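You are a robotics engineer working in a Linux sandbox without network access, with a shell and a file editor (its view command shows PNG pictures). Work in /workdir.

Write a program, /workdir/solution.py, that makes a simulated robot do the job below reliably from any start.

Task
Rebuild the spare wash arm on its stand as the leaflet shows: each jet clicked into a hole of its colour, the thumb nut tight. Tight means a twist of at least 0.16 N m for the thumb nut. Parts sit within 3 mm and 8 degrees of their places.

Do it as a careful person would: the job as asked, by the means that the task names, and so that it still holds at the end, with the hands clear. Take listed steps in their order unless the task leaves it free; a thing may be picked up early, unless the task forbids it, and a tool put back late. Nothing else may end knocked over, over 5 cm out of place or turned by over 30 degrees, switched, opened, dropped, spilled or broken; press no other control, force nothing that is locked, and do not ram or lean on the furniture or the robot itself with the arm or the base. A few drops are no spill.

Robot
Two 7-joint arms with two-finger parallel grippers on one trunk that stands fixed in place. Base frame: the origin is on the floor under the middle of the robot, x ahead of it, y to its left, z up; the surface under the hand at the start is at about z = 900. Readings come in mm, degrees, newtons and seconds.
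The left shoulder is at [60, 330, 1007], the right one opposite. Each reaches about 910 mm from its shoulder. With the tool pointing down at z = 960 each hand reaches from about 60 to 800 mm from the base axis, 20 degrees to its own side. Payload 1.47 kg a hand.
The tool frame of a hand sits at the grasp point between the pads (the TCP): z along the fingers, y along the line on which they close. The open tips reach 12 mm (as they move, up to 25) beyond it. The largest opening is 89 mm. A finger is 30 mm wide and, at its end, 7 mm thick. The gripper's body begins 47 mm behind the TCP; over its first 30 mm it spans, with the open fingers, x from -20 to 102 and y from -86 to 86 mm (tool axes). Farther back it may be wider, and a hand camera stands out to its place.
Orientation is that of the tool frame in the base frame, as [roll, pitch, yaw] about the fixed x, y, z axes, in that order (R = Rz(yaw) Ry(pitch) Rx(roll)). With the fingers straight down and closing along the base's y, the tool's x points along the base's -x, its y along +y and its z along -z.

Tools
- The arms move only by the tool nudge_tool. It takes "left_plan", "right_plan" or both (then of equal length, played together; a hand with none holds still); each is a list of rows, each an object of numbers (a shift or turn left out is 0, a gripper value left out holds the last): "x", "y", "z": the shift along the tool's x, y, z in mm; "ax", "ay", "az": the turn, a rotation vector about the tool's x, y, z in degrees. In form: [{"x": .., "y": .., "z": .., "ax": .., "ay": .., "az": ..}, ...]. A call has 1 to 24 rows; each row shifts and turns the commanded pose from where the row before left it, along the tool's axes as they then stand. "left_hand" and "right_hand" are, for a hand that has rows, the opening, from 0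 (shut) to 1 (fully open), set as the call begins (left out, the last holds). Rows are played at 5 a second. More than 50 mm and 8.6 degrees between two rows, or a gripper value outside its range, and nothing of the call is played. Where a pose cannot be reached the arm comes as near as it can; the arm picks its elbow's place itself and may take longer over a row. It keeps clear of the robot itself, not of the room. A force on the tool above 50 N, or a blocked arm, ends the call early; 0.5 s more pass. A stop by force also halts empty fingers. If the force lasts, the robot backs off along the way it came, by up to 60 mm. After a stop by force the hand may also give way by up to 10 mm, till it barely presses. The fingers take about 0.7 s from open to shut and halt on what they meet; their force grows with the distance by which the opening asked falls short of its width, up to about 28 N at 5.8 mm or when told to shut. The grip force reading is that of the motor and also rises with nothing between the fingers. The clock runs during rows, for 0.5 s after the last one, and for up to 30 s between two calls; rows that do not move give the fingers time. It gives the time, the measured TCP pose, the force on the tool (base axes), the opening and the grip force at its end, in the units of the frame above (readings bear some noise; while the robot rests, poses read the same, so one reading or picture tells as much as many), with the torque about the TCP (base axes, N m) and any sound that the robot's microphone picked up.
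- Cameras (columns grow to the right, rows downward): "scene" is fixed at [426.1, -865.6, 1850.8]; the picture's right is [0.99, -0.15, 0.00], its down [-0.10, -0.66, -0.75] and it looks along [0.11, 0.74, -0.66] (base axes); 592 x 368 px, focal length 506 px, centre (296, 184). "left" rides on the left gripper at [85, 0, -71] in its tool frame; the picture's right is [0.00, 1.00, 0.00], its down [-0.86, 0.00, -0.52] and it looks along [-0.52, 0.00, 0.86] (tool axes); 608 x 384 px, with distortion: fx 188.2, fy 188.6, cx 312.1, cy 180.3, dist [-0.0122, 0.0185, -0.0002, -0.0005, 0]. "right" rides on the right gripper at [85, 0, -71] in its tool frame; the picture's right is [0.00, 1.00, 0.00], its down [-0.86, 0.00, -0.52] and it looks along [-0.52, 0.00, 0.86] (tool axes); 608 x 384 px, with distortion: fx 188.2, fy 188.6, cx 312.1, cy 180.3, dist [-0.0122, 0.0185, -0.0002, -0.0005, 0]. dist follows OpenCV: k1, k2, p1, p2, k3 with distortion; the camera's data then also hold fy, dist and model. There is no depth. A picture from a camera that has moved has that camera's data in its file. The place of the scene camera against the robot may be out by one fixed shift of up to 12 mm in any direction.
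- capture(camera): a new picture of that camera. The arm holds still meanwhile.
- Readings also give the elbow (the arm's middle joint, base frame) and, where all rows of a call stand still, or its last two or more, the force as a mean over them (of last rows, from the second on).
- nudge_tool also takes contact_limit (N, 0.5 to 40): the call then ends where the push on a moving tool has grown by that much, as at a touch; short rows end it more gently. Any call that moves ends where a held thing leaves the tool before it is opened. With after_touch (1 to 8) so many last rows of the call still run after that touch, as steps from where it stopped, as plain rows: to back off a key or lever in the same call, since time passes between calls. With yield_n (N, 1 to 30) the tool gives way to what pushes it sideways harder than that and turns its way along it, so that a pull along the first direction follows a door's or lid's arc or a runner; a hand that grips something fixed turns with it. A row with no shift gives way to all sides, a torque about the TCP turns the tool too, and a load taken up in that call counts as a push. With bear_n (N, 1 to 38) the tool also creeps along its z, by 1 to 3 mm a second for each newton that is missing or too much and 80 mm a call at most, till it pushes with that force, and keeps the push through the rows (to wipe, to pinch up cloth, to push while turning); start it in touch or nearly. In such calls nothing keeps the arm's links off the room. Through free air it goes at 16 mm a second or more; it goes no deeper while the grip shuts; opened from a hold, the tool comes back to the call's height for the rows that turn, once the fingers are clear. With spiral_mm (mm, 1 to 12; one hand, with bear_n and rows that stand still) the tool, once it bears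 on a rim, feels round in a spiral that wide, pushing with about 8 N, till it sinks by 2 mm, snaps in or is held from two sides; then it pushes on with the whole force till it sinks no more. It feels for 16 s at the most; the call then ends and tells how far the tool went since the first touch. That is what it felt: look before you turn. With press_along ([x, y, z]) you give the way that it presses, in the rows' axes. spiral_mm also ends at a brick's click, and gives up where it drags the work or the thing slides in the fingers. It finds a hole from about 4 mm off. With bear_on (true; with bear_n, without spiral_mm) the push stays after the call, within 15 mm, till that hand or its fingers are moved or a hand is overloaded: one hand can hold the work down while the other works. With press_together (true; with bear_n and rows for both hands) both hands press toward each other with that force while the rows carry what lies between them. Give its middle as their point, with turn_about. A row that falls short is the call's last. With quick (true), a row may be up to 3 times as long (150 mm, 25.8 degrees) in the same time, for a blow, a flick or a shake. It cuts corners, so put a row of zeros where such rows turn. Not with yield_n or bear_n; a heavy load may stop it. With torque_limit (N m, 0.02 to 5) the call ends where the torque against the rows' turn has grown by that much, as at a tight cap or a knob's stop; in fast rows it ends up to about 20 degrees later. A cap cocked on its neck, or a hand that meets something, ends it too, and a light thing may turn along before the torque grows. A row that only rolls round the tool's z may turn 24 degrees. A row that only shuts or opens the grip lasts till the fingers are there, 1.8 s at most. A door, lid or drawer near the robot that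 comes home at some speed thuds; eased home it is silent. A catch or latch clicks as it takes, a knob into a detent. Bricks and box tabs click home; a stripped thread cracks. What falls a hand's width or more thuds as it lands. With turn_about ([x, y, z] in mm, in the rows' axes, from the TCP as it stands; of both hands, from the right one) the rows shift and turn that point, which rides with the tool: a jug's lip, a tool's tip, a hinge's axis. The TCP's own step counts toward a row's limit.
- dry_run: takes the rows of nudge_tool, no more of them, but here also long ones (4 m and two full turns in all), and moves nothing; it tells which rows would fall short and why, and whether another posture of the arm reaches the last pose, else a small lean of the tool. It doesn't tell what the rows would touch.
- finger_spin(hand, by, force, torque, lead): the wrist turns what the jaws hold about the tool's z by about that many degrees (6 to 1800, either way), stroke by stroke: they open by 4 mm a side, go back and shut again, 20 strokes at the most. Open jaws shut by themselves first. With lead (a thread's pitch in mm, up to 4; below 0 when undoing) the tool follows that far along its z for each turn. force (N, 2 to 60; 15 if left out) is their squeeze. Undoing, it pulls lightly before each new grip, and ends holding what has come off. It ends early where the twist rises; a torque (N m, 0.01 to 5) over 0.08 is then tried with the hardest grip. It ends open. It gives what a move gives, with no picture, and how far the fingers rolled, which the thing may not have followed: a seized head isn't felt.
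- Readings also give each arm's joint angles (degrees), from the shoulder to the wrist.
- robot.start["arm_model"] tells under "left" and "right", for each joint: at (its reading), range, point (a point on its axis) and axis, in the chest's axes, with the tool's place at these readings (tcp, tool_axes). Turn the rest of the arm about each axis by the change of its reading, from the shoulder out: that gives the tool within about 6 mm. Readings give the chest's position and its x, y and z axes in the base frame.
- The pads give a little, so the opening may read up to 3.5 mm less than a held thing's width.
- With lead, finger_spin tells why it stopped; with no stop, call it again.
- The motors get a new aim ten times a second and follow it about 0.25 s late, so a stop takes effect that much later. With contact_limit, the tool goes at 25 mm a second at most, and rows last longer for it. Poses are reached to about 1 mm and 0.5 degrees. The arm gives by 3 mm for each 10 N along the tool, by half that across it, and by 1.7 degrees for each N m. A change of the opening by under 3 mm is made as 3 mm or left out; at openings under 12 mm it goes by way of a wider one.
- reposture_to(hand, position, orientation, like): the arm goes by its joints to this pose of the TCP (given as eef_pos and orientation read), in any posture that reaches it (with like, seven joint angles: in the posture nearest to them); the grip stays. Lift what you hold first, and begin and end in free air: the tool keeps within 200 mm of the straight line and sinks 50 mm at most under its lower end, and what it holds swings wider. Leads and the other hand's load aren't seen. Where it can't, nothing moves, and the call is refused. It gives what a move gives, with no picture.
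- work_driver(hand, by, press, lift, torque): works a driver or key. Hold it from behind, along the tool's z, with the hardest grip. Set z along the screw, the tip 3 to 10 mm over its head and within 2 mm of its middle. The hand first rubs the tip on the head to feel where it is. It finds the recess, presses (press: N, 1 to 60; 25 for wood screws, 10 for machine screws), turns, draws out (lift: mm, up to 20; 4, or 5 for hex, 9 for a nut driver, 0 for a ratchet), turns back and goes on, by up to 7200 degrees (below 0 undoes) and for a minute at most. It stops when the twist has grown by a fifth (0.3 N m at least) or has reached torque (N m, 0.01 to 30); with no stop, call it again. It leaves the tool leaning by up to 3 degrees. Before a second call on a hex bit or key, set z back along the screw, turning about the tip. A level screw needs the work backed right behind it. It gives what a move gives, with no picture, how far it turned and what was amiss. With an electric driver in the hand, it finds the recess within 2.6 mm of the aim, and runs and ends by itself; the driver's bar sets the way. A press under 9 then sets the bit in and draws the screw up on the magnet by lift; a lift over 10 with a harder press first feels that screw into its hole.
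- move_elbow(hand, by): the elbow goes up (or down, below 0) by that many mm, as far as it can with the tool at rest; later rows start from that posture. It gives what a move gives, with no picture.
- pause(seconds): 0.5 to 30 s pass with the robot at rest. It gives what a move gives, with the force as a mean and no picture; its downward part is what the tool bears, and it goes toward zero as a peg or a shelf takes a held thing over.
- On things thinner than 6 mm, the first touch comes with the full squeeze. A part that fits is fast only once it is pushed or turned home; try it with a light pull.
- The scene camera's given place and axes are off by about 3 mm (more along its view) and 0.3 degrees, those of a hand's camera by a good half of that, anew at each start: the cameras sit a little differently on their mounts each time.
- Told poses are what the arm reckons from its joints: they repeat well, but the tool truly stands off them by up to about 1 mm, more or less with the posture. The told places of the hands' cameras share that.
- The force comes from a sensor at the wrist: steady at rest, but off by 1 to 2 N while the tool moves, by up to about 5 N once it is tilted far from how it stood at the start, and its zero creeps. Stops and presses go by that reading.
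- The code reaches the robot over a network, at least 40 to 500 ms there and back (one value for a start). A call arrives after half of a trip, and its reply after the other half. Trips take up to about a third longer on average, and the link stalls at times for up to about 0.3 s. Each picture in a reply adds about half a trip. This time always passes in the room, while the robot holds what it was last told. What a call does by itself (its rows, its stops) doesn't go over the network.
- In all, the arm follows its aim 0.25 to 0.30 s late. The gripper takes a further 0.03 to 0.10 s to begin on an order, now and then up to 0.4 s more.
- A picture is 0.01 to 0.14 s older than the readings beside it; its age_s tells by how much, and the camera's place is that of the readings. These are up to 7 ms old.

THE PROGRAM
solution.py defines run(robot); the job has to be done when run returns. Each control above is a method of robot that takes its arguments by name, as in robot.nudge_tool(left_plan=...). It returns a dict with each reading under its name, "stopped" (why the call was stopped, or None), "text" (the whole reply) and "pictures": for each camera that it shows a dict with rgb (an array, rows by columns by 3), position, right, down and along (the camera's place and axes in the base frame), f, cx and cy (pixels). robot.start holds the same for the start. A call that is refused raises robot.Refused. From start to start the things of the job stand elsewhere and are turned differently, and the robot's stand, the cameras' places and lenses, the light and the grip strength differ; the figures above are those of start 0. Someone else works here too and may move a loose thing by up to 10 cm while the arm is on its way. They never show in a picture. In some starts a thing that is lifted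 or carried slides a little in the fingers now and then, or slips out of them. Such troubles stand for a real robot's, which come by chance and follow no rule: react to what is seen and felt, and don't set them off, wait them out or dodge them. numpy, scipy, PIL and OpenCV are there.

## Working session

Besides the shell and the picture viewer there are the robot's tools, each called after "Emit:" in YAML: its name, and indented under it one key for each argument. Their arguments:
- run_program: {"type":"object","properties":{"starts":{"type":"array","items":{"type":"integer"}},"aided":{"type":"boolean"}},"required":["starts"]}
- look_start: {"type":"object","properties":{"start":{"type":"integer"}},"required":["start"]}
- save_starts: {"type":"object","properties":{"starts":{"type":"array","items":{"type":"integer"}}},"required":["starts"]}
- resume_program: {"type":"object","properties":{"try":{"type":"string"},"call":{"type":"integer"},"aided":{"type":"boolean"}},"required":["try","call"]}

Start 0 reads:
t: 0.0
left_eef_pos: [370.1, 128.2, 1222.0]
left_orientation: [179.9, 0.0, -180.0]
left_contact_force: [0.0, 0.0, 0.0]
left_ft_torque: [0.0, 0.0, 0.0]
left_opening: 88.8
left_grasp_force: 0.1
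left_joint angles: [59.1, -14.2, -20.2, 87.9, -5.1, 105.5, -141.9]
left_elbow: [63.2, 360.1, 1303.1]
right_eef_pos: [341.8, -190.8, 1200.2]
right_orientation: [-180.0, 0.0, -179.9]
right_contact_force: [0.0, 0.0, 0.0]
right_ft_torque: [0.0, 0.0, 0.0]
right_opening: 88.8
right_grasp_force: 0.1
right_joint angles: [66.7, -29.6, -25.1, 101.8, -12.5, 105.0, -138.8]
right_elbow: [39.9, -434.1, 1284.9]
chest position: [-0.2, -0.0, 1006.8]
chest axes: [[1.0, 0.0004, 0.0], [-0.0004, 1.0, 0.0], [0.0, 0.0, 1.0]]
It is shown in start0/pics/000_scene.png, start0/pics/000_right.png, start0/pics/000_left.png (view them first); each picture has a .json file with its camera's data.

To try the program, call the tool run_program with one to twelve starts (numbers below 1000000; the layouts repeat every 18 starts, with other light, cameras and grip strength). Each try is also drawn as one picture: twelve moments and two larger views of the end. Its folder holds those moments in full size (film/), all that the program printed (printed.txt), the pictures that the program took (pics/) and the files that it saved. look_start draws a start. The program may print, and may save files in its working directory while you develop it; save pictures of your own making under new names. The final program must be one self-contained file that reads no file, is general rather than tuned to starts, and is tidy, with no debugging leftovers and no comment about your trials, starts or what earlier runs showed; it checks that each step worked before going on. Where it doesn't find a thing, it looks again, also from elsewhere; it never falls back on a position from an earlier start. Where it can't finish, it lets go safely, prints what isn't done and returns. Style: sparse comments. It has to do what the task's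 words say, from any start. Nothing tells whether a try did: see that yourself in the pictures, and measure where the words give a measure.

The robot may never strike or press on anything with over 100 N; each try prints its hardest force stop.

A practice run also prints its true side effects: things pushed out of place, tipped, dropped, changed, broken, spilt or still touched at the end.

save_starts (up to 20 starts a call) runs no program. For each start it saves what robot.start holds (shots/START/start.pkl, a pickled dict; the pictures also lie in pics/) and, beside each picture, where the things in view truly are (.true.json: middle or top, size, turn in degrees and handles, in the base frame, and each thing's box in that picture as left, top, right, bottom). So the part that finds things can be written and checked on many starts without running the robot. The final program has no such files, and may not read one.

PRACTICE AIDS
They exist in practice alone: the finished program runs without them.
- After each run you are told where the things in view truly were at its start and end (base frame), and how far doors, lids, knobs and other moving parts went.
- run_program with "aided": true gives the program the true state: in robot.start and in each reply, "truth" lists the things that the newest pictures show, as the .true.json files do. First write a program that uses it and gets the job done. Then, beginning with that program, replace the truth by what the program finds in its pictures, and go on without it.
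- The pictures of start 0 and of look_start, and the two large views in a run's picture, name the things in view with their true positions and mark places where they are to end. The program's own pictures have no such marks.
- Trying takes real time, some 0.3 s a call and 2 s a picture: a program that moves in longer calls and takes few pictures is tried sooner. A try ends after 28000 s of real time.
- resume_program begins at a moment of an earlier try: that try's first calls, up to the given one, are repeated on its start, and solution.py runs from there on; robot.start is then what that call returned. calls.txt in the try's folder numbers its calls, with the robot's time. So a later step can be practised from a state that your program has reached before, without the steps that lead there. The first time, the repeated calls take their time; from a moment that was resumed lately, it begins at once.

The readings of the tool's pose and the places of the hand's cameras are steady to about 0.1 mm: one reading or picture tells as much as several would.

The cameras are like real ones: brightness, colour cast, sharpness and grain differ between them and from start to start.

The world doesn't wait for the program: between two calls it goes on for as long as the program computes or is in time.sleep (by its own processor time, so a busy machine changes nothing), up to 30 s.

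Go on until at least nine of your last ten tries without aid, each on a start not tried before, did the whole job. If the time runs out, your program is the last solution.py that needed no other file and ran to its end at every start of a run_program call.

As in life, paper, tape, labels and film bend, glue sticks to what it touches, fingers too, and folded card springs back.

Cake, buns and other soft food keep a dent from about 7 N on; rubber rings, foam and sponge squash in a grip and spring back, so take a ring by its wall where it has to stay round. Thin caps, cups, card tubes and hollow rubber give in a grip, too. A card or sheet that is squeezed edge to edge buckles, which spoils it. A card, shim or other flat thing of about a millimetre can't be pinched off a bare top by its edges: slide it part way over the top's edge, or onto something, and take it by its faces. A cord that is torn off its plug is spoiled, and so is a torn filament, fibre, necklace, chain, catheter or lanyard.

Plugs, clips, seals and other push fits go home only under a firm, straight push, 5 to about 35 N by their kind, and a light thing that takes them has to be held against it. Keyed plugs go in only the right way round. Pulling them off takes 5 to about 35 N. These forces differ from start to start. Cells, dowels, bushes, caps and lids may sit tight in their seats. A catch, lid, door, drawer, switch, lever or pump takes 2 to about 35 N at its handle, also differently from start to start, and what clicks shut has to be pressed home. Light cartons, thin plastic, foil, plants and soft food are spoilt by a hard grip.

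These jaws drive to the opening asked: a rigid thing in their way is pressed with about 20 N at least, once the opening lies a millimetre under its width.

```bash
cd /workdir; ls -laR . | head -50; for f in start0/pics/*.json; do echo $f; cat $f; echo; done; nproc; free -g; python3 -V; pip list 2>/dev/null
```

```text
.:
total 16
drwxr-xr-x  4 agent agent 4096 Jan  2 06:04 .
drwxr-xr-x 22 root  root  4096 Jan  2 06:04 ..
drwxr-xr-x  2 agent agent 4096 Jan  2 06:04 pics
drwxr-xr-x  3 agent agent 4096 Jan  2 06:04 start0

./pics:
total 8
drwxr-xr-x 2 agent agent 4096 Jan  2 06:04 .
drwxr-xr-x 4 agent agent 4096 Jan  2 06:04 ..

./start0:
total 12
drwxr-xr-x 3 agent agent 4096 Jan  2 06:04 .
drwxr-xr-x 4 agent agent 4096 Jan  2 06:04 ..
drwxr-xr-x 2 agent agent 4096 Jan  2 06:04 pics

./start0/pics:
total 912
drwxr-xr-x 2 agent agent   4096 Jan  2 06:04 .
drwxr-xr-x 3 agent agent   4096 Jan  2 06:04 ..
-rw-r--r-- 1 agent agent    270 Jan  1  1970 000_left.json
-rw-r--r-- 1 agent agent 301732 Jan  1  1970 000_left.png
-rw-r--r-- 1 agent agent    272 Jan  1  1970 000_right.json
-rw-r--r-- 1 agent agent 280287 Jan  1  1970 000_right.png
-rw-r--r-- 1 agent agent    194 Jan  1  1970 000_scene.json
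-rw-r--r-- 1 agent agent 325298 Jan  1  1970 000_scene.png
start0/pics/000_left.json
{"position": [284.1, 127.2, 1293.8], "right": [0.0, 1.0, 0.0004], "down": [0.8564, -0.0003, 0.5164], "along": [0.5164, 0.0003, -0.8564], "f": 188.2, "cx": 312.1, "cy": 180.3, "fy": 188.6, "dist": [-0.0122, 0.0185, -0.0002, -0.0005, 0], "model": "radial", "age_s": 0.097}
start0/pics/000_right.json
{"position": [258.3, -190.9, 1270.8], "right": [-0.0009, 1.0, -0.0006], "down": [0.8561, 0.0011, 0.5169], "along": [0.5169, 0.0, -0.8561], "f": 188.2, "cx": 312.1, "cy": 180.3, "fy": 188.6, "dist": [-0.0122, 0.0185, -0.0002, -0.0005, 0], "model": "radial", "age_s": 0.099}
start0/pics/000_scene.json
{"position": [426.1, -865.6, 1850.8], "right": [0.9883, -0.1525, 0.0], "down": [-0.1014, -0.657, -0.747], "along": [0.114, 0.7383, -0.6648], "f": 505.5, "cx": 296.0, "cy": 184.0, "age_s": 0.104}
2
               total        used        free      shared  buff/cache   available
Mem:               3           0           3           0           0           3
Swap:              0           0           0
Python 3.13.15
```

View /workdir/start0/pics/000_scene.png

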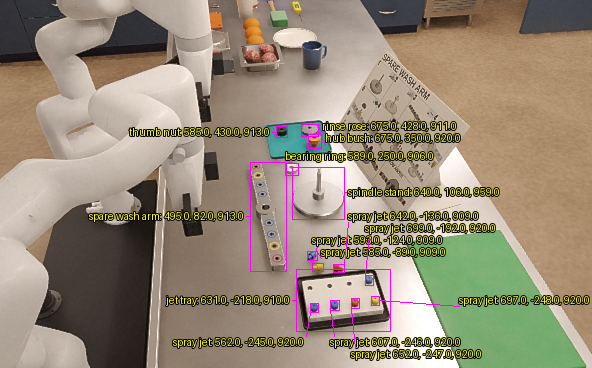

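View /workdir/start0/pics/000_right.png

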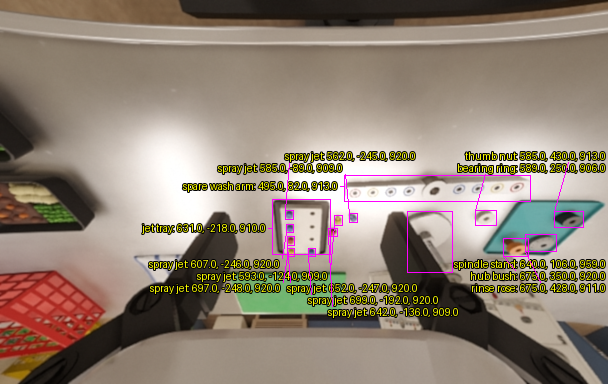

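View /workdir/start0/pics/000_left.png

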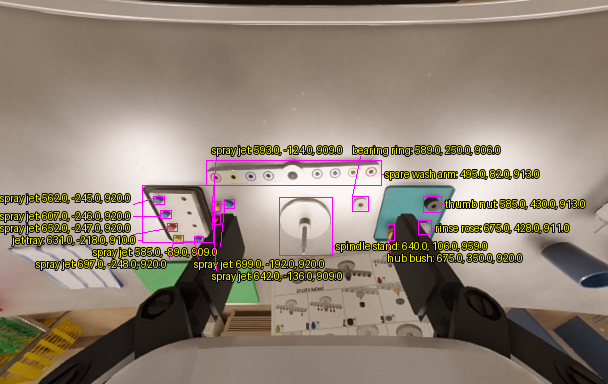

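Emit:
save_starts:
  starts: [0,1,2,3,4,5,6,7,8,9,10,11,12,13,14,15,16,17]

```text
shots/0: start.pkl, pics/000_scene.true.json, pics/000_right.true.json, pics/000_left.true.json
shots/1: start.pkl, pics/000_scene.true.json, pics/000_right.true.json, pics/000_left.true.json
shots/2: start.pkl, pics/000_scene.true.json, pics/000_right.true.json, pics/000_left.true.json
shots/3: start.pkl, pics/000_scene.true.json, pics/000_right.true.json, pics/000_left.true.json
shots/4: start.pkl, pics/000_scene.true.json, pics/000_right.true.json, pics/000_left.true.json
shots/5: start.pkl, pics/000_scene.true.json, pics/000_right.true.json, pics/000_left.true.json
shots/6: start.pkl, pics/000_scene.true.json, pics/000_right.true.json, pics/000_left.true.json
shots/7: start.pkl, pics/000_scene.true.json, pics/000_right.true.json, pics/000_left.true.json
shots/8: start.pkl, pics/000_scene.true.json, pics/000_right.true.json, pics/000_left.true.json
shots/9: start.pkl, pics/000_scene.true.json, pics/000_right.true.json, pics/000_left.true.json
shots/10: start.pkl, pics/000_scene.true.json, pics/000_right.true.json, pics/000_left.true.json
shots/11: start.pkl, pics/000_scene.true.json, pics/000_right.true.json, pics/000_left.true.json
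shots/12: start.pkl, pics/000_scene.true.json, pics/000_right.true.json, pics/000_left.true.json
shots/13: start.pkl, pics/000_scene.true.json, pics/000_right.true.json, pics/000_left.true.json
shots/14: start.pkl, pics/000_scene.true.json, pics/000_right.true.json, pics/000_left.true.json
shots/15: start.pkl, pics/000_scene.true.json, pics/000_right.true.json, pics/000_left.true.json
shots/16: start.pkl, pics/000_scene.true.json, pics/000_right.true.json, pics/000_left.true.json
shots/17: start.pkl, pics/000_scene.true.json, pics/000_right.true.json, pics/000_left.true.json
```

```bash
cd /workdir; ls -R shots | head -40; ls pics | head; python3 -c "
import numpy, scipy, cv2, PIL; print(numpy.__version__, scipy.__version__, cv2.__version__, PIL.__version__)
import pkgutil; print([m.name for m in pkgutil.iter_modules() if 'site-packages' in str(m.module_finder)])"; which gcc g++
```

```text
shots:
0
1
10
11
12
13
14
15
16
17
2
3
4
5
6
7
8
9

shots/0:
pics
start.pkl

shots/0/pics:
000_left.json
000_left.png
000_left.true.json
000_right.json
000_right.png
000_right.true.json
000_scene.json
000_scene.png
000_scene.true.json

shots/1:
pics
start.pkl

shots/1/pics:
2.3.5 1.16.1 4.12.0 12.3.0
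['OpenGL', 'PIL', 'absl', 'etils', 'fsspec', 'glfw', 'importlib_resources', 'mujoco', 'numpy', 'scipy', 'typing_extensions', 'zipp']which: no gcc in (/usr/local/sbin:/usr/local/bin:/usr/sbin:/usr/bin:/sbin:/bin)
which: no g++ in (/usr/local/sbin:/usr/local/bin:/usr/sbin:/usr/bin:/sbin:/bin)
```

```bash
cd /workdir; cat shots/0/pics/000_scene.true.json; echo; python3 -c "
import pickle
d=pickle.load(open('shots/0/start.pkl','rb'))
for k,v in d.items():
    if k=='pictures':
        for c,p in v.items(): print(c,{a:(b if a!='rgb' else b.shape) for a,b in p.items()})
    else: print(k,repr(v))
"
```

```text
{"time_s": 0.0, "things": [{"name": "spindle stand", "centre": [640.0, 106.0, 959.0], "size": [138.0, 139.0, 119.0], "yaw": -87.0, "tilt": 0, "foot_top_z": [900.0, 1019.0], "box": [292, 167, 344, 219]}, {"name": "bearing ring", "centre": [589.0, 250.0, 906.0], "size": [38.0, 38.0, 12.0], "yaw": 27.0, "tilt": 0, "foot_top_z": [900.0, 912.0], "box": [285, 163, 298, 175]}, {"name": "spare wash arm", "centre": [495.0, 82.0, 913.0], "size": [390.0, 52.0, 26.0], "yaw": -87.0, "tilt": 0, "foot_top_z": [900.0, 926.0], "box": [250, 162, 286, 271]}, {"name": "hub bush", "centre": [675.0, 350.0, 920.0], "size": [38.0, 38.0, 32.0], "yaw": -90.0, "tilt": 0, "foot_top_z": [904.0, 936.0], "box": [308, 134, 321, 148]}, {"name": "rinse rose", "centre": [675.0, 428.0, 911.0], "size": [54.0, 54.0, 14.0], "yaw": -90.0, "tilt": 0, "foot_top_z": [904.0, 918.0], "box": [301, 124, 318, 136]}, {"name": "thumb nut", "centre": [585.0, 430.0, 913.0], "size": [34.0, 34.0, 18.0], "yaw": -90.0, "tilt": 0, "foot_top_z": [904.0, 922.0], "box": [276, 126, 287, 137]}, {"name": "spray jet", "centre": [607.0, -246.0, 920.0], "size": [18.0, 18.0, 25.0], "yaw": -91.0, "tilt": 0, "foot_top_z": [908.0, 933.0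], "box": [330, 300, 339, 310]}, {"name": "spray jet", "centre": [585.0, -89.0, 909.0], "size": [18.0, 18.0, 25.0], "yaw": -143.0, "tilt": 90, "foot_top_z": [900.0, 918.0], "box": [307, 251, 317, 260]}, {"name": "spray jet", "centre": [593.0, -124.0, 909.0], "size": [18.0, 18.0, 25.0], "yaw": 97.0, "tilt": 90, "foot_top_z": [898.0, 920.0], "box": [312, 263, 323, 271]}, {"name": "spray jet", "centre": [652.0, -247.0, 920.0], "size": [18.0, 18.0, 25.0], "yaw": -91.0, "tilt": 0, "foot_top_z": [908.0, 933.0], "box": [351, 298, 359, 308]}, {"name": "spray jet", "centre": [699.0, -192.0, 920.0], "size": [18.0, 18.0, 25.0], "yaw": -91.0, "tilt": 0, "foot_top_z": [908.0, 933.0], "box": [365, 275, 373, 285]}, {"name": "spray jet", "centre": [562.0, -245.0, 920.0], "size": [18.0, 18.0, 25.0], "yaw": -91.0, "tilt": 0, "foot_top_z": [908.0, 933.0], "box": [310, 303, 318, 312]}, {"name": "spray jet", "centre": [697.0, -248.0, 920.0], "size": [18.0, 18.0, 25.0], "yaw": -91.0, "tilt": 0, "foot_top_z": [908.0, 933.0], "box": [371, 296, 379, 305]}, {"name": "spray jet", "centre": [642.0, -136.0, 909.0], "size": [18.0, 18.0, 25.0], "yaw": -28.0, "tilt": 90, "foot_top_z": [900.0, 918.0], "box": [333, 264, 344, 272]}, {"name": "jet tray", "centre": [631.0, -218.0, 910.0], "size": [140.0, 190.0, 20.0], "yaw": -91.0, "tilt": 0, "foot_top_z": [900.0, 920.0], "box": [296, 269, 390, 331]}]}
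stopped None
text 't: 0.0\nleft_eef_pos: [370.1, 128.2, 1222.0]\nleft_orientation: [179.9, 0.0, -180.0]\nleft_contact_force: [0.0, 0.0, 0.0]\nleft_ft_torque: [0.0, 0.0, 0.0]\nleft_opening: 88.8\nleft_grasp_force: 0.1\nleft_joint angles: [59.1, -14.2, -20.2, 87.9, -5.1, 105.5, -141.9]\nleft_elbow: [63.2, 360.1, 1303.1]\nright_eef_pos: [341.8, -190.8, 1200.2]\nright_orientation: [-180.0, 0.0, -179.9]\nright_contact_force: [0.0, 0.0, 0.0]\nright_ft_torque: [0.0, 0.0, 0.0]\nright_opening: 88.8\nright_grasp_force: 0.1\nright_joint angles: [66.7, -29.6, -25.1, 101.8, -12.5, 105.0, -138.8]\nright_elbow: [39.9, -434.1, 1284.9]\nchest position: [-0.2, -0.0, 1006.8]\nchest axes: [[1.0, 0.0004, 0.0], [-0.0004, 1.0, 0.0], [0.0, 0.0, 1.0]]'
t 0.0
left_eef_pos [370.1, 128.2, 1222.0]
left_orientation [179.9, 0.0, -180.0]
left_contact_force [0.0, 0.0, 0.0]
left_ft_torque [0.0, 0.0, 0.0]
left_opening 88.8
left_grasp_force 0.1
left_joint angles [59.1, -14.2, -20.2, 87.9, -5.1, 105.5, -141.9]
left_elbow [63.2, 360.1, 1303.1]
right_eef_pos [341.8, -190.8, 1200.2]
right_orientation [-180.0, 0.0, -179.9]
right_contact_force [0.0, 0.0, 0.0]
right_ft_torque [0.0, 0.0, 0.0]
right_opening 88.8
right_grasp_force 0.1
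right_joint angles [66.7, -29.6, -25.1, 101.8, -12.5, 105.0, -138.8]
right_elbow [39.9, -434.1, 1284.9]
chest position [-0.2, -0.0, 1006.8]
chest axes [[1.0, 0.0004, 0.0], [-0.0004, 1.0, 0.0], [0.0, 0.0, 1.0]]
scene {'position': array([ 426.1, -865.6, 1850.8]), 'right': array([ 0.9883, -0.1525,  0.    ]), 'down': array([-0.1014, -0.657 , -0.747 ]), 'along': array([ 0.114 ,  0.7383, -0.6648]), 'f': 505.5, 'cx': 296.0, 'cy': 184.0, 'age_s': 0.104, 'rgb': (368, 592, 3)}
right {'position': array([ 258.3, -190.9, 1270.8]), 'right': array([-9.e-04,  1.e+00, -6.e-04]), 'down': array([0.8561, 0.0011, 0.5169]), 'along': array([ 0.5169,  0.    , -0.8561]), 'f': 188.2, 'cx': 312.1, 'cy': 180.3, 'fy': 188.6, 'dist': array([-0.0122,  0.0185, -0.0002, -0.0005,  0.    ]), 'model': 'radial', 'age_s': 0.099, 'rgb': (384, 608, 3)}
left {'position': array([ 284.1,  127.2, 1293.8]), 'right': array([0.e+00, 1.e+00, 4.e-04]), 'down': array([ 8.564e-01, -3.000e-04,  5.164e-01]), 'along': array([ 5.164e-01,  3.000e-04, -8.564e-01]), 'f': 188.2, 'cx': 312.1, 'cy': 180.3, 'fy': 188.6, 'dist': array([-0.0122,  0.0185, -0.0002, -0.0005,  0.    ]), 'model': 'radial', 'age_s': 0.097, 'rgb': (384, 608, 3)}
arm_model {'left': {'at': [59.14, -14.25, -20.23, 87.89, -5.11, 105.54, -141.88], 'range': [[-175.0, 175.0], [-116.0, 118.0], [-175.0, 175.0], [-3.0, 181.0], [-175.0, 175.0], [-95.0, 178.0], [-175.0, 175.0]], 'point': [[60.0, 330.0, 0.0], [60.0, 330.0, 0.0], [23.0, 391.9, 284.0], [63.1, 360.2, 296.1], [310.8, 174.5, 461.8], [310.8, 174.5, 461.8], [370.5, 127.7, 364.7]], 'axis': [[0.0, 0.0, -1.0], [0.8585, 0.5129, 0.0], [0.1262, -0.2113, -0.9692], [0.6336, 0.769, -0.0851], [-0.7581, 0.5952, -0.2665], [0.6173, 0.7867, 0.0008], [0.0007, -0.0015, 1.0]], 'slides': [False, False, False, False, False, False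, False], 'tcp': [370.4, 127.9, 214.9], 'tool_axes': [[-1.0, 0.0, 0.0007], [0.0, 1.0, 0.0015], [-0.0007, 0.0015, -1.0]]}, 'right': {'at': [66.68, -29.56, -25.09, 101.83, -12.5, 105.0, -138.8], 'range': [[-175.0, 175.0], [-116.0, 118.0], [-175.0, 175.0], [-3.0, 181.0], [-175.0, 175.0], [-95.0, 178.0], [-175.0, 175.0]], 'point': [[60.0, -330.0, 0.0], [60.0, -330.0, 0.0], [2.8, -462.8, 254.9], [39.6, -433.6, 278.3], [284.7, -241.1, 440.1], [284.7, -241.1, 440.1], [341.8, -191.0, 343.1]], 'axis': [[0.0, 0.0, 1.0], [-0.9183, 0.3959, 0.0], [-0.1954, -0.4531, 0.8698], [-0.6857, 0.6972, 0.2092], [0.7264, 0.6366, 0.2591], [-0.6591, 0.752, 0.0002], [0.0001, 0.0003, -1.0]], 'slides': [False, False, False, False, False, False, False], 'tcp': [341.9, -190.9, 193.3], 'tool_axes': [[-1.0, -0.0006, -0.0001], [-0.0006, 1.0, 0.0003], [0.0001, 0.0003, -1.0]]}}
```

```bash
cd /workdir; mkdir -p v; python3 -c "
from PIL import Image
for k in range(3):
    W=Image.new('RGB',(592*3,368*2))
    for i in range(6):
        W.paste(Image.open(f'shots/{k*6+i}/pics/000_scene.png'),(592*(i%3),368*(i//3)))
    W.save(f'v/scenes{k}.png')
"
```

```text
(no output)
```

View /workdir/v/scenes0.png

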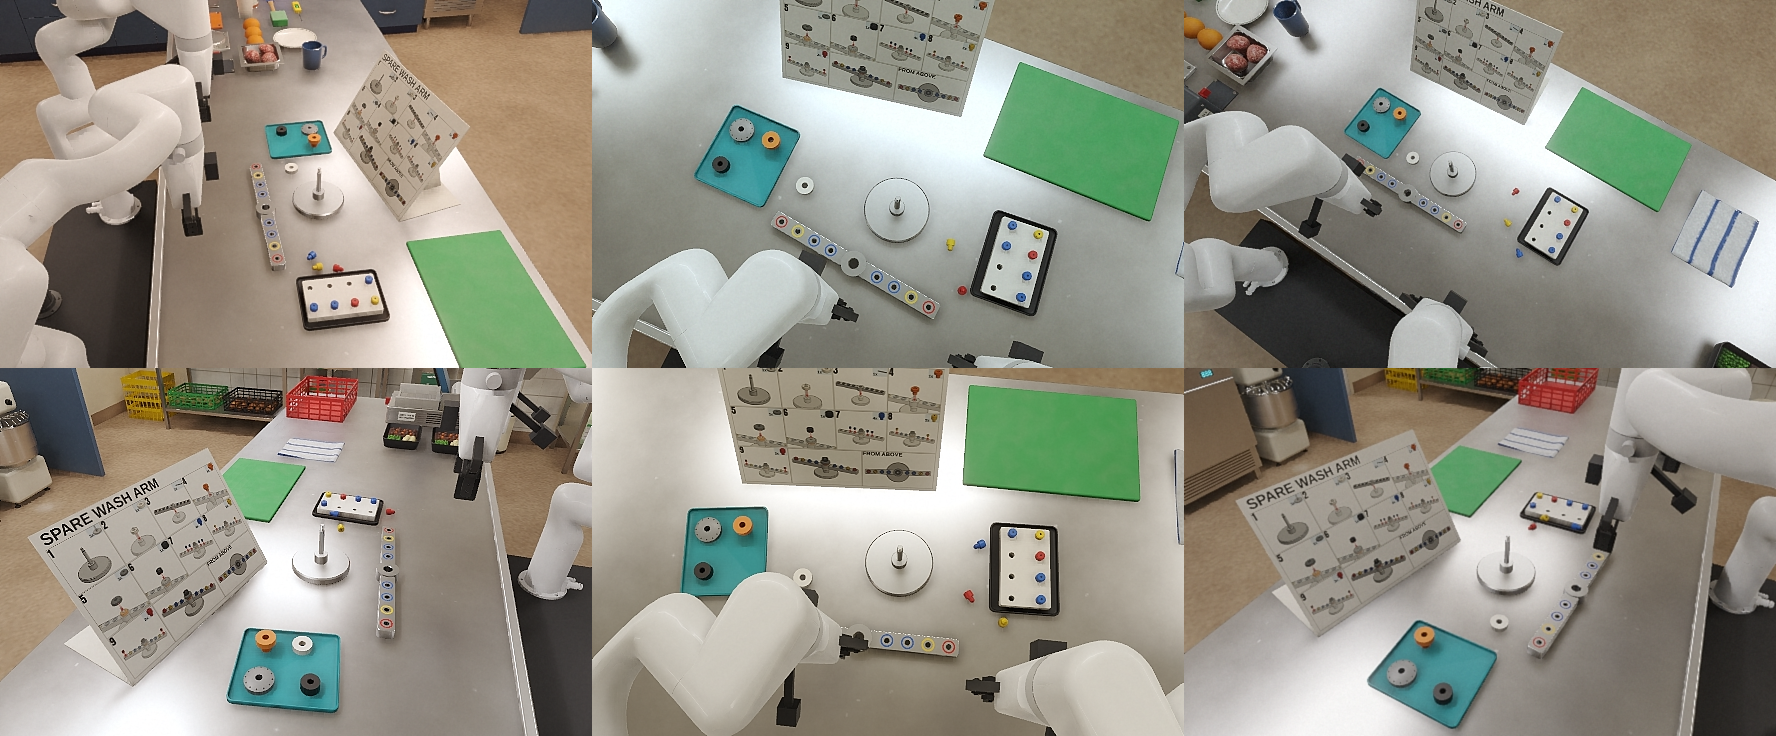

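View /workdir/v/scenes1.png

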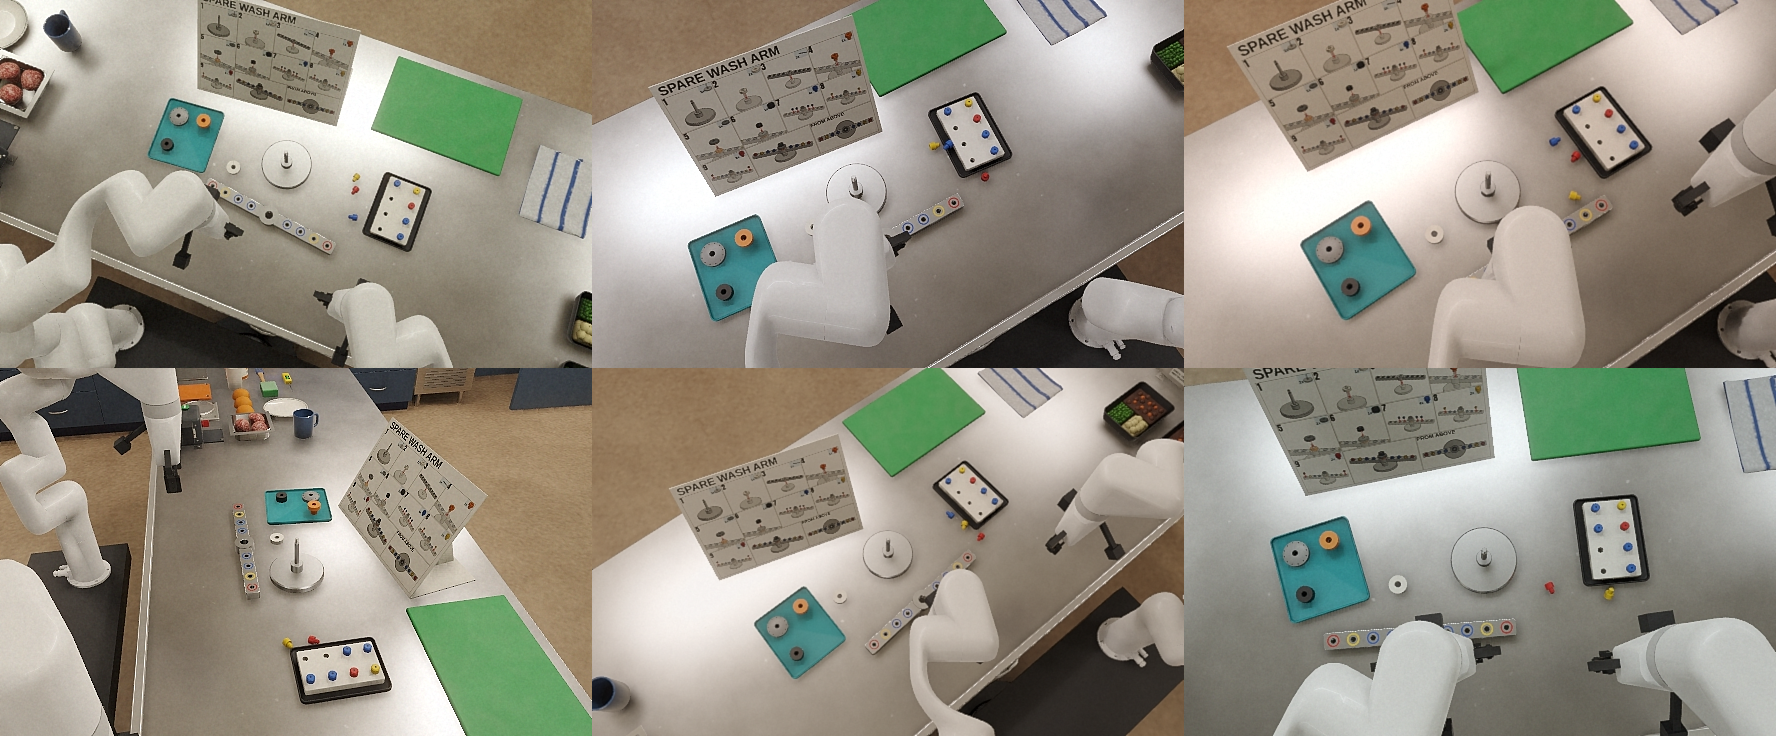

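View /workdir/v/scenes2.png

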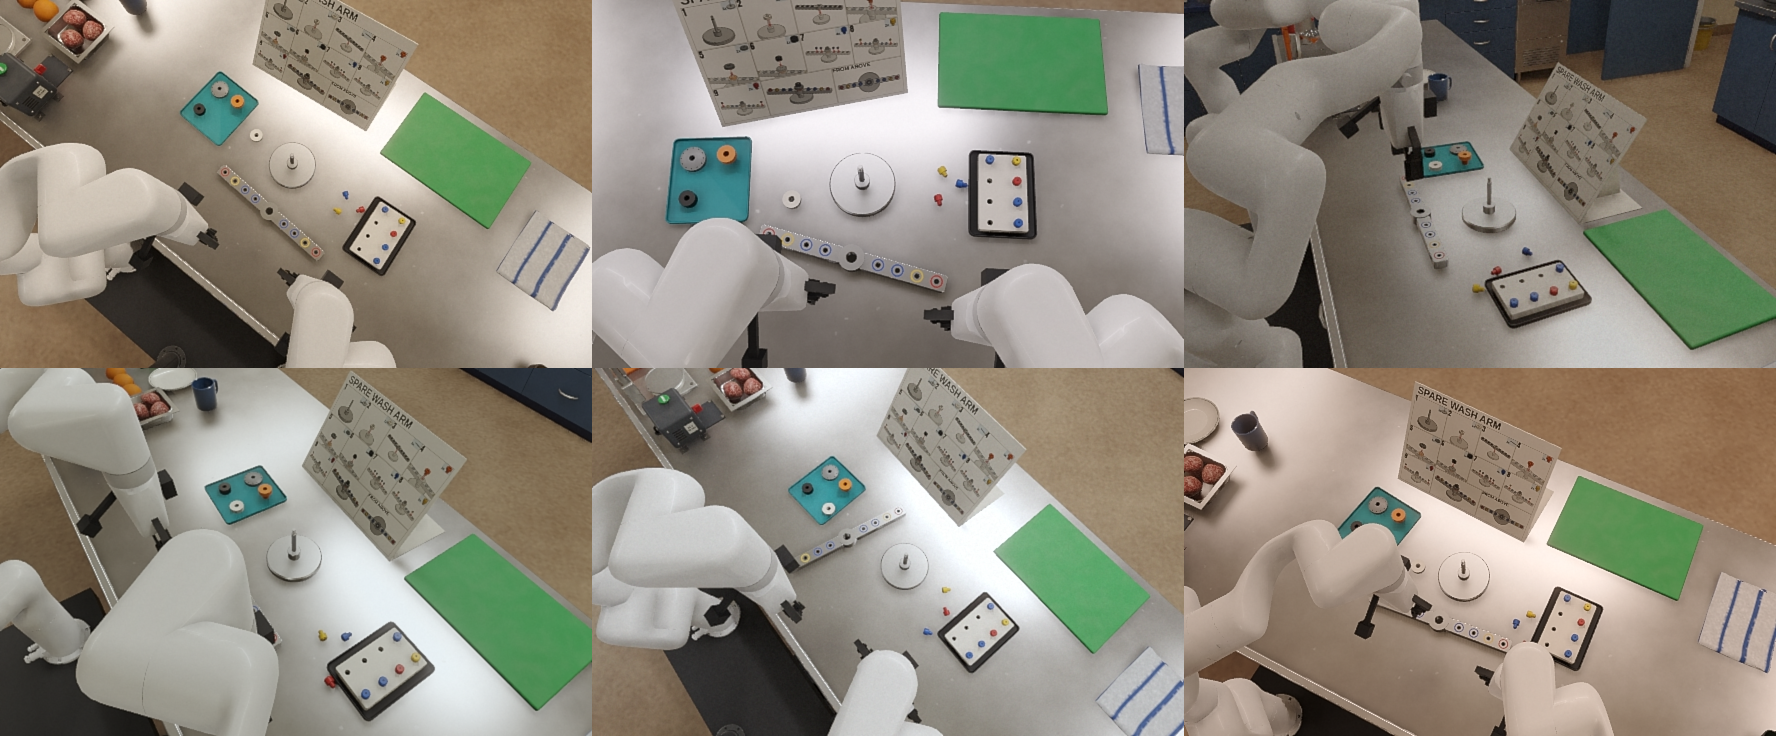

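```bash
cd /workdir; python3 -c "
import json,pickle
for s in range(18):
    T={}
    for c in ['scene','left','right']:
        for t in json.load(open(f'shots/{s}/pics/000_{c}.true.json'))['things']:
            T[(t['name'],tuple(t['centre']))]=t
    d=pickle.load(open(f'shots/{s}/start.pkl','rb'))
    print('---',s,d['chest position'],d['chest axes'][0],d['left_eef_pos'],d['right_eef_pos'])
    J=[]
    for k,t in T.items():
        if t['name']=='spray jet': J.append((*map(int,t['centre']),int(t['yaw']),t['tilt']))
        else: print('  ',t['name'],list(map(int,t['centre'])),list(map(int,t['size'])),t['yaw'],t['tilt'],list(map(int,t['foot_top_z'])))
    print('   jets',len(J),[j for j in J if j[4]>10], set(j[2] for j in J if j[4]<10))
" | head -150
```

```text
--- 0 [-0.2, -0.0, 1006.8] [1.0, 0.0004, 0.0] [370.1, 128.2, 1222.0] [341.8, -190.8, 1200.2]
   spindle stand [640, 106, 959] [138, 139, 119] -87.0 0 [900, 1019]
   bearing ring [589, 250, 906] [38, 38, 12] 27.0 0 [900, 912]
   spare wash arm [495, 82, 913] [390, 52, 26] -87.0 0 [900, 926]
   hub bush [675, 350, 920] [38, 38, 32] -90.0 0 [904, 936]
   rinse rose [675, 428, 911] [54, 54, 14] -90.0 0 [904, 918]
   thumb nut [585, 430, 913] [34, 34, 18] -90.0 0 [904, 922]
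   jet tray [631, -218, 910] [140, 190, 20] -91.0 0 [900, 920]
   jets 8 [(585, -89, 909, -143, 90), (593, -124, 909, 97, 90), (642, -136, 909, -28, 90)] {920}
--- 1 [-0.2, 0.0, 1007.0] [1.0, 0.0004, 0.0] [359.6, 155.6, 1156.8] [360.8, -152.8, 1164.7]
   spindle stand [589, 97, 959] [138, 139, 119] -85.0 0 [900, 1019]
   bearing ring [561, 301, 906] [38, 38, 12] -168.0 0 [900, 912]
   spare wash arm [449, 135, 913] [390, 52, 26] -97.0 0 [900, 926]
   hub bush [621, 406, 920] [38, 38, 32] -91.0 0 [904, 936]
   rinse rose [622, 484, 911] [54, 54, 14] -91.0 0 [904, 918]
   thumb nut [532, 487, 913] [34, 34, 18] -91.0 0 [904, 922]
   jet tray [583, -170, 910] [140, 190, 20] -87.0 0 [900, 920]
   hub parts tray [577, 447, 911] [170, 190, 22] -91.0 0 [900, 922]
   jets 8 [(563, -35, 909, -165, 90), (486, -91, 912, 32, 180)] {920}
--- 2 [0.1, -0.0, 1007.1] [1.0, 0.0, 0.0] [390.4, 35.9, 1186.2] [293.3, -259.4, 1207.1]
   spindle stand [605, -42, 959] [138, 139, 119] -97.0 0 [900, 1019]
   bearing ring [582, 91, 906] [38, 38, 12] 179.0 0 [900, 912]
   spare wash arm [482, 35, 913] [390, 52, 26] -89.0 0 [900, 926]
   hub bush [675, 200, 920] [38, 38, 32] -90.0 0 [904, 936]
   rinse rose [675, 278, 911] [54, 54, 14] -90.0 0 [904, 918]
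   thumb nut [585, 280, 913] [34, 34, 18] -90.0 0 [904, 922]
   hub parts tray [630, 240, 911] [170, 190, 22] -90.0 0 [900, 922]
   jets 8 [(510, -326, 909, 55, 90), (567, -253, 909, 73, 90), (655, -227, 909, 166, 90)] {920}
--- 3 [-0.1, 0.1, 1006.9] [1.0, 0.0004, 0.0] [383.2, 81.9, 1219.3] [323.8, -220.3, 1163.7]
   spindle stand [642, -30, 959] [138, 139, 119] -93.0 0 [900, 1019]
   bearing ring [613, 234, 910] [38, 38, 12] -2.0 0 [904, 916]
   spare wash arm [484, -33, 913] [390, 52, 26] -84.0 0 [900, 926]
   hub bush [678, 256, 920] [38, 38, 32] -79.0 0 [904, 936]
   rinse rose [664, 333, 911] [54, 54, 14] -79.0 0 [904, 918]
   thumb nut [575, 318, 913] [34, 34, 18] -79.0 0 [904, 922]
   jet tray [630, -320, 910] [140, 190, 20] -90.0 0 [900, 920]Traceback (most recent call last):
  File "<string>", line 13, in <module>
    else: print('  ',t['name'],list(map(int,t['centre'])),list(map(int,t['size'])),t['yaw'],t['tilt'],list(map(int,t['foot_top_z'])))
                                                                       ~^^^^^^^^
KeyError: 'size'
```

```bash
cd /workdir; cat > tr.py <<'E'
import json,pickle
def truth(s):
    T={}
    for c in ['scene','left','right']:
        for t in json.load(open(f'/workdir/shots/{s}/pics/000_{c}.true.json'))['things']:
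            T[(t['name'],tuple(t.get('centre',[])))]=t
    return list(T.values())
E
python3 -c "
from tr import *
for s in range(18):
    T=truth(s)
    d=pickle.load(open(f'shots/{s}/start.pkl','rb'))
    J=[];o=[]
    for t in T:
        if 'size' not in t: print('   ???',t); continue
        if t['name']=='spray jet': J.append((*map(int,t['centre']),int(t['yaw']),t['tilt']))
        else: o.append(f\"{t['name'].split()[-1]}{list(map(int,t['centre']))}{int(t['yaw'])}\"+(f\"T{t['tilt']}\" if t['tilt'] else ''))
    print(s,' '.join(o).replace(', ',','))
    print('   jets',len(J),[j for j in J if j[4]>10 or j[2]!=920])
"
```

```text
0 stand[640,106,959]-87 ring[589,250,906]27 arm[495,82,913]-87 bush[675,350,920]-90 rose[675,428,911]-90 nut[585,430,913]-90 tray[631,-218,910]-91
   jets 8 [(585, -89, 909, -143, 90), (593, -124, 909, 97, 90), (642, -136, 909, -28, 90)]
1 stand[589,97,959]-85 ring[561,301,906]-168 arm[449,135,913]-97 bush[621,406,920]-91 rose[622,484,911]-91 nut[532,487,913]-91 tray[583,-170,910]-87 tray[577,447,911]-91
   jets 8 [(563, -35, 909, -165, 90), (486, -91, 912, 32, 180)]
2 stand[605,-42,959]-97 ring[582,91,906]179 arm[482,35,913]-89 bush[675,200,920]-90 rose[675,278,911]-90 nut[585,280,913]-90 tray[630,240,911]-90
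   jets 8 [(510, -326, 909, 55, 90), (567, -253, 909, 73, 90), (655, -227, 909, 166, 90)]
   ??? {'name': 'label drawer', 'centre': [351.0, -100.0, 771.0], 'handles': [[196.0, -100.0, 785.0]], 'moves': 'slides', 'axis': [-1.0, 0.0, 0.0], 'now': 0.0, 'shut_open': [0.0, 240.0], 'box': [357, 38, 391, 41]}
3 stand[642,-30,959]-93 ring[613,234,910]-2 arm[484,-33,913]-84 bush[678,256,920]-79 rose[664,333,911]-79 nut[575,318,913]-79 tray[630,-320,910]-90
   jets 8 [(660, -261, 916, -96, 93), (630, -204, 909, -74, 90), (509, -328, 909, -171, 90)]
4 stand[587,-13,959]-87 ring[535,180,906]-108 arm[425,51,913]-90 bush[626,315,920]-82 rose[616,392,911]-82 nut[527,382,913]-82 tray[602,-267,910]-88 tray[576,348,911]-82
   jets 8 [(581, -296, 921, -88, 0), (642, -173, 909, 30, 90), (486, -229, 912, -165, 180), (626, -295, 921, -88, 0), (669, -237, 921, -88, 0), (536, -297, 921, -88, 0), (671, -293, 921, -88, 0), (531, -161, 909, -144, 90)]
5 stand[592,32,959]-100 ring[541,180,906]-31 arm[425,26,913]-97 bush[648,295,920]-90 rose[648,373,911]-90 nut[558,376,913]-90 tray[565,-269,910]-89 tray[603,335,911]-90
   jets 8 [(543, -298, 921, -89, 0), (494, -212, 915, -103, 85), (587, -210, 915, 94, 51), (588, -297, 921, -89, 0), (632, -240, 921, -89, 0), (498, -299, 921, -89, 0), (633, -296, 921, -89, 0), (603, -161, 909, 62, 90)]
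   ??? {'name': 'label drawer', 'centre': [351.0, -50.0, 771.0], 'handles': [[196.0, -50.0, 785.0]], 'moves': 'slides', 'axis': [-1.0, 0.0, 0.0], 'now': 0.0, 'shut_open': [0.0, 240.0], 'box': [382, 42, 418, 46]}
6 stand[639,51,959]-94 ring[578,186,906]46 arm[486,41,913]-96 bush[666,313,920]-85 rose[659,390,911]-85 nut[569,384,913]-85 tray[628,-277,910]-91
   jets 8 [(567, -170, 909, 103, 90), (673, -140, 909, 163, 90), (638, -150, 909, 162, 90)]
7 stand[585,36,959]-94 ring[561,161,906]-97 arm[452,33,913]-90 bush[607,304,920]-95 rose[615,382,911]-95 nut[525,392,913]-95 tray[566,348,911]-95
   jets 8 [(579, -205, 917, -73, 93), (596, -181, 909, -104, 90), (471, -242, 912, 147, 180)]
8 stand[591,23,959]-93 ring[569,166,906]-145 arm[440,16,913]-90 bush[655,285,920]-87 rose[651,363,911]-87 nut[561,360,913]-87 tray[580,-270,910]-90 tray[608,323,911]-87
   jets 8 [(614, -166, 909, -92, 90), (485, -129, 909, 128, 90), (559, -179, 909, 113, 90)]
   ??? {'name': 'label drawer', 'centre': [401.0, -50.0, 771.0], 'handles': [[246.0, -50.0, 785.0]], 'moves': 'slides', 'axis': [-1.0, 0.0, 0.0], 'now': 0.0, 'shut_open': [0.0, 240.0], 'box': [541, 61, 608, 79]}
9 stand[647,41,959]-90 ring[618,190,906]-152 arm[526,168,913]-90 bush[744,295,920]-95 rose[751,373,911]-95 nut[661,382,913]-95
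   jets 8 [(658, -298, 921, -90, 0), (703, -242, 921, -90, 0), (586, -187, 909, -62, 90), (703, -298, 921, -90, 0), (748, -242, 921, -90, 0), (613, -298, 921, -90, 0), (748, -298, 921, -90, 0), (643, -188, 909, -32, 90)]
   ??? {'name': 'label drawer', 'centre': [351.0, 0.0, 771.0], 'handles': [[196.0, 0.0, 785.0]], 'moves': 'slides', 'axis': [-1.0, 0.0, 0.0], 'now': 0.0, 'shut_open': [0.0, 240.0]}
10 stand[640,80,959]-90 ring[624,258,906]101 arm[478,92,913]-85 bush[659,357,920]-89 rose[658,435,911]-89 nut[568,435,913]-89 tray[640,-226,910]-87
   jets 8 [(627, -135, 909, 12, 90), (574, -144, 909, 128, 90), (519, -156, 909, -165, 90)]
11 stand[569,2,959]-176 ring[541,186,906]47 arm[433,150,913]-93 bush[648,316,920]-79 rose[633,392,911]-79 nut[545,377,913]-79 tray[579,-271,910]-92
   jets 8 [(467, -247, 914, 173, 134), (492, -127, 909, -163, 90)]
12 stand[587,55,959]75 ring[596,198,906]-104 arm[436,21,913]86 bush[640,304,920]-93 rose[644,382,911]-93 nut[554,388,913]-93 tray[573,-270,910]-87
   jets 8 [(552, -299, 921, -87, 0), (609, -126, 909, -128, 90), (557, -131, 909, 98, 90), (597, -297, 921, -87, 0), (640, -239, 921, -87, 0), (507, -301, 921, -87, 0), (642, -295, 921, -87, 0), (599, -184, 909, 56, 90)]
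13 stand[635,24,959]-86 ring[595,171,906]-44 arm[476,36,913]-103 bush[679,314,920]-85 rose[673,392,911]-85 nut[583,386,913]-85 tray[630,-270,910]-90
   jets 8 [(608, -298, 921, -90, 0), (646, -185, 909, 167, 90), (671, -146, 909, -146, 90), (653, -298, 921, -90, 0), (698, -242, 921, -90, 0), (563, -298, 921, -90, 0), (698, -298, 921, -90, 0), (607, -137, 909, -164, 90)]
14 stand[592,21,959]-81 ring[538,300,910]-95 arm[428,75,913]-93 bush[628,292,920]-95 rose[634,370,911]-95 nut[545,379,913]-95 tray[580,-270,910]-90 tray[586,336,911]-95
   jets 8 [(617, -151, 909, -59, 90), (468, -219, 909, -32, 90), (522, -183, 909, -166, 90)]
15 stand[640,119,959]-3 ring[605,353,910]-94 arm[474,135,913]-90 bush[695,347,920]-94 rose[700,425,911]-94 nut[610,433,913]-94 tray[630,-220,910]-90
   jets 8 [(616, -124, 909, -4, 90), (572, -91, 909, 77, 90), (523, -187, 909, -89, 90)]
   ??? {'name': 'label drawer', 'centre': [351.0, 0.0, 771.0], 'handles': [[196.0, 0.0, 785.0]], 'moves': 'slides', 'axis': [-1.0, 0.0, 0.0], 'now': 0.0, 'shut_open': [0.0, 240.0]}
16 stand[594,50,959]-35 ring[531,338,910]155 arm[517,224,913]-10 bush[617,363,920]-86 rose[611,440,911]-86 nut[521,436,913]-86 tray[630,-220,910]-90
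   jets 8 [(521, -135, 909, -59, 90), (640, -80, 909, -33, 90), (598, -123, 909, 71, 90)]
17 stand[590,30,959]-90 ring[562,156,906]-58 arm[450,32,913]-85 bush[666,273,920]-98 rose[678,350,911]-98 nut[589,365,913]-98 tray[580,-270,910]-90
   jets 8 [(558, -298, 921, -90, 0), (530, -149, 909, -170, 90), (570, -175, 909, -86, 90), (603, -298, 921, -90, 0), (648, -242, 921, -90, 0), (513, -298, 921, -90, 0), (648, -298, 921, -90, 0), (489, -190, 909, 47, 90)]
```

```bash
cd /workdir; python3 -c "
from PIL import Image
a=Image.open('shots/3/pics/000_scene.png').crop((20,70,280,330)).resize((1040,1040),Image.LANCZOS); a.save('v/a.png')
"
```

```text
(no output)
```

View /workdir/v/a.png

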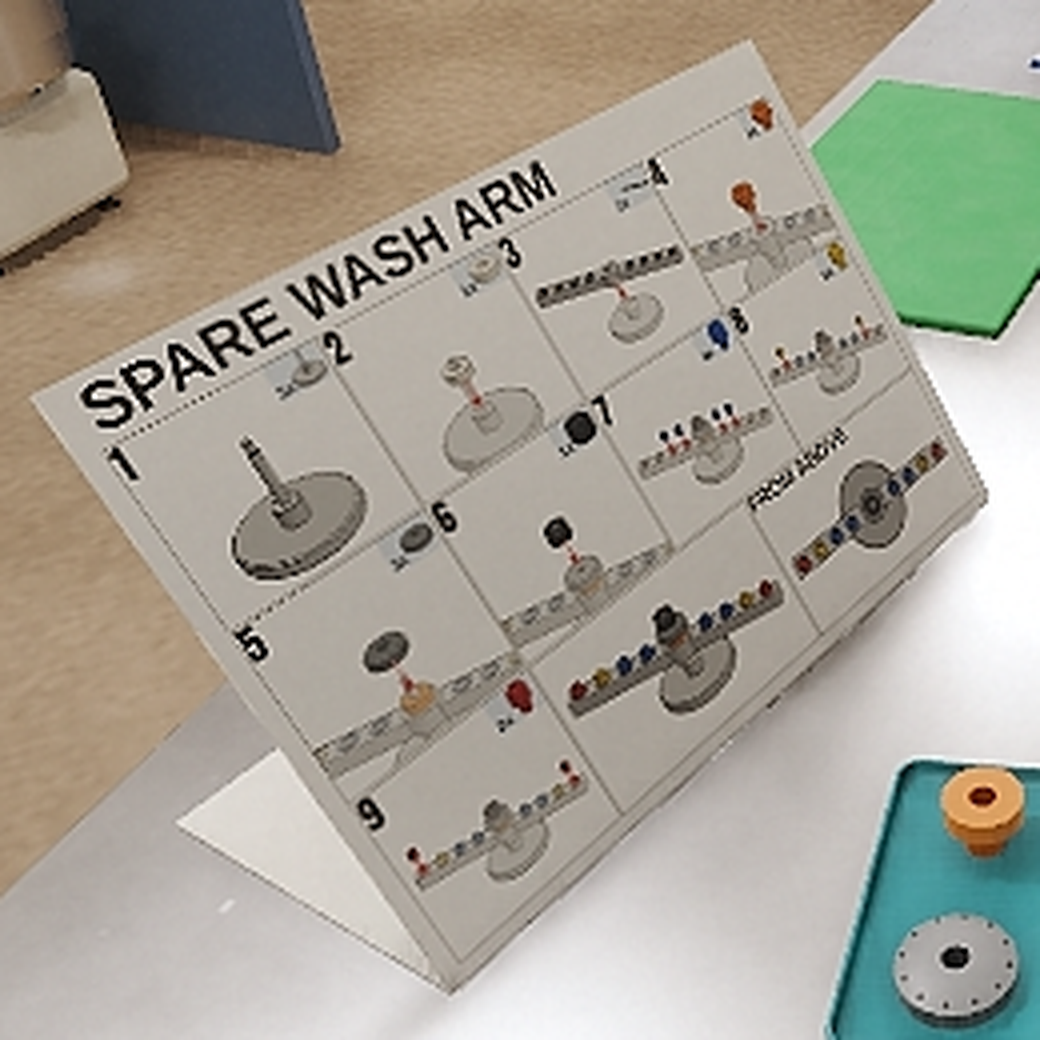

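```bash
mkdir -p /workdir/dev; cd /workdir/dev; cat > base.py <<'E'
import numpy as np, cv2, pickle
from scipy.spatial.transform import Rotation as Rot
def rv(v): return Rot.from_rotvec(v, degrees=True).as_matrix()
DOWN = np.diag([-1., 1., -1.])
def tool(yaw=0., tilt=0.):
    return rv([0, 0, yaw]) @ rv([0, -tilt, 0]) @ DOWN
class Bot:
    def __init__(s, robot):
        s.r = robot; s.last = robot.start; s.n = 0
    def pose(s, h):
        return np.array(s.last[h + '_eef_pos'], float), Rot.from_euler('xyz', s.last[h + '_orientation'], degrees=True).as_matrix()
    def call(s, name, **k):
        o = getattr(s.r, name)(**k)
        s.last = {**s.last, **o}
        return o
    def rows(s, p0, R0, p1, R1, step=45., turn=8., n=None):
        w = Rot.from_matrix(R0.T @ R1).as_rotvec(degrees=True)
        n = n or max(1, int(np.ceil(max(np.linalg.norm(p1 - p0) / step, np.linalg.norm(w) / turn))))
        out = []
        for i in range(n):
            d = (R0 @ rv(w * i / n)).T @ (p1 - p0) / n
            out.append(dict(zip(('x', 'y', 'z', 'ax', 'ay', 'az'), map(float, [*d, *(w / n)]))))
        return out
    def go(s, h, p, R=None, grip=None, step=45., turn=8., **k):
        p0, R0 = s.pose(h)
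        R = R0 if R is None else R
        rows = s.rows(p0, R0, np.array(p, float), R, step, turn)
        if grip is not None: k[h + '_hand'] = grip
        for i in range(0, len(rows), 24):
            o = s.call('nudge_tool', **{h + '_plan': rows[i:i + 24]}, **k)
            if o['stopped']: break
        p1, R1 = s.pose(h)
        print(h, 'go', np.round(p, 1), 'err', np.round(p1 - p, 1), round(Rot.from_matrix(R.T @ R1).magnitude() * 57.3, 1), 'F', o[h + '_contact_force'], 'op', o[h + '_opening'], o['stopped'], 't', o['t'])
        return o
    def snap(s, h, name):
        o = s.call('capture', camera=h)
        pic = o['pictures'][h]
        pickle.dump(dict(pic=pic, read={k: v for k, v in s.last.items() if k != 'pictures'}), open(name + '.pkl', 'wb'))
        cv2.imwrite(name + '.png', pic['rgb'][..., ::-1])
        return pic
def things(o, name): return [t for t in o['truth'] if t['name'] == name]
E
python3 -c "
import pickle,numpy as np
p=pickle.load(open('/workdir/shots/0/start.pkl','rb'))['pictures']['scene']
for u,v in [(336,143),(402,221),(461,205)]:
    d=p['along']+p['right']*(u-p['cx'])/p['f']+p['down']*(v-p['cy'])/p['f']
    print(p['position']+d*(900-p['position'][2])/d[2])
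"
cat > e1.py <<'E'
def run(robot):
    b = Bot(robot)
    print(type(robot.start.get('truth')), [m for m in dir(robot) if not m.startswith('_')])
    o = b.go('left', [560, 200, 1150], tool(0, 30), grip=1.0)
    print(o['text']); print(o.keys(), list(o['pictures']))
    b.snap('left', 'leaf0')
    for i, (y, z, x) in enumerate([(300, 1130, 740), (150, 1130, 740), (300, 1030, 700), (150, 1030, 700)]):
        b.go('left', [x, y, z + 40], tool(0, 45))
        b.snap('left', 'leaf%d' % (i + 1))
    print(b.last['text'])
    b.go('left', [560, 200, 1150], tool(0, 0))
    b.go('left', [640, 106, 1060], tool(0, 0)); b.snap('left', 'stand0')
    b.go('left', [560, 106, 1060], tool(0, 0))
    b.go('left', [560, 106, 990], tool(0, 20)); b.snap('left', 'stand1')
    b.go('left', [530, 82, 980], tool(0, 0)); b.snap('left', 'arm0')
    b.go('left', [530, 200, 970], tool(0, 0)); b.snap('left', 'arm1')
    b.go('left', [610, 250, 960], tool(0, 0)); b.snap('left', 'ring0')
    b.go('left', [640, 390, 985], tool(0, 0)); b.snap('left', 'hub0')
    b.go('left', [610, 390, 975], tool(0, 30)); b.snap('left', 'hub1')
    b.go('left', [450, 300, 1150], tool(0, 0))
    b.go('right', [620, -120, 1000], tool(0, 0))
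    b.go('right', [620, -120, 960], tool(0, 0)); b.snap('right', 'jets0')
    b.go('right', [660, -220, 975], tool(0, 0)); b.snap('right', 'jets1')
    b.go('right', [600, -220, 975], tool(0, 35)); b.snap('right', 'jets2')
    b.go('right', [600, -220, 1075], tool(0, 0), grip=0.0); b.snap('right', 'shut')
    print(b.last['truth'])
E
cat base.py e1.py > ../solution.py
```

```text
[741.49738192 361.06811257 900.        ]
[840.81560542   4.26529612 900.        ]
[1016.91022893   37.9165789   900.        ]
```

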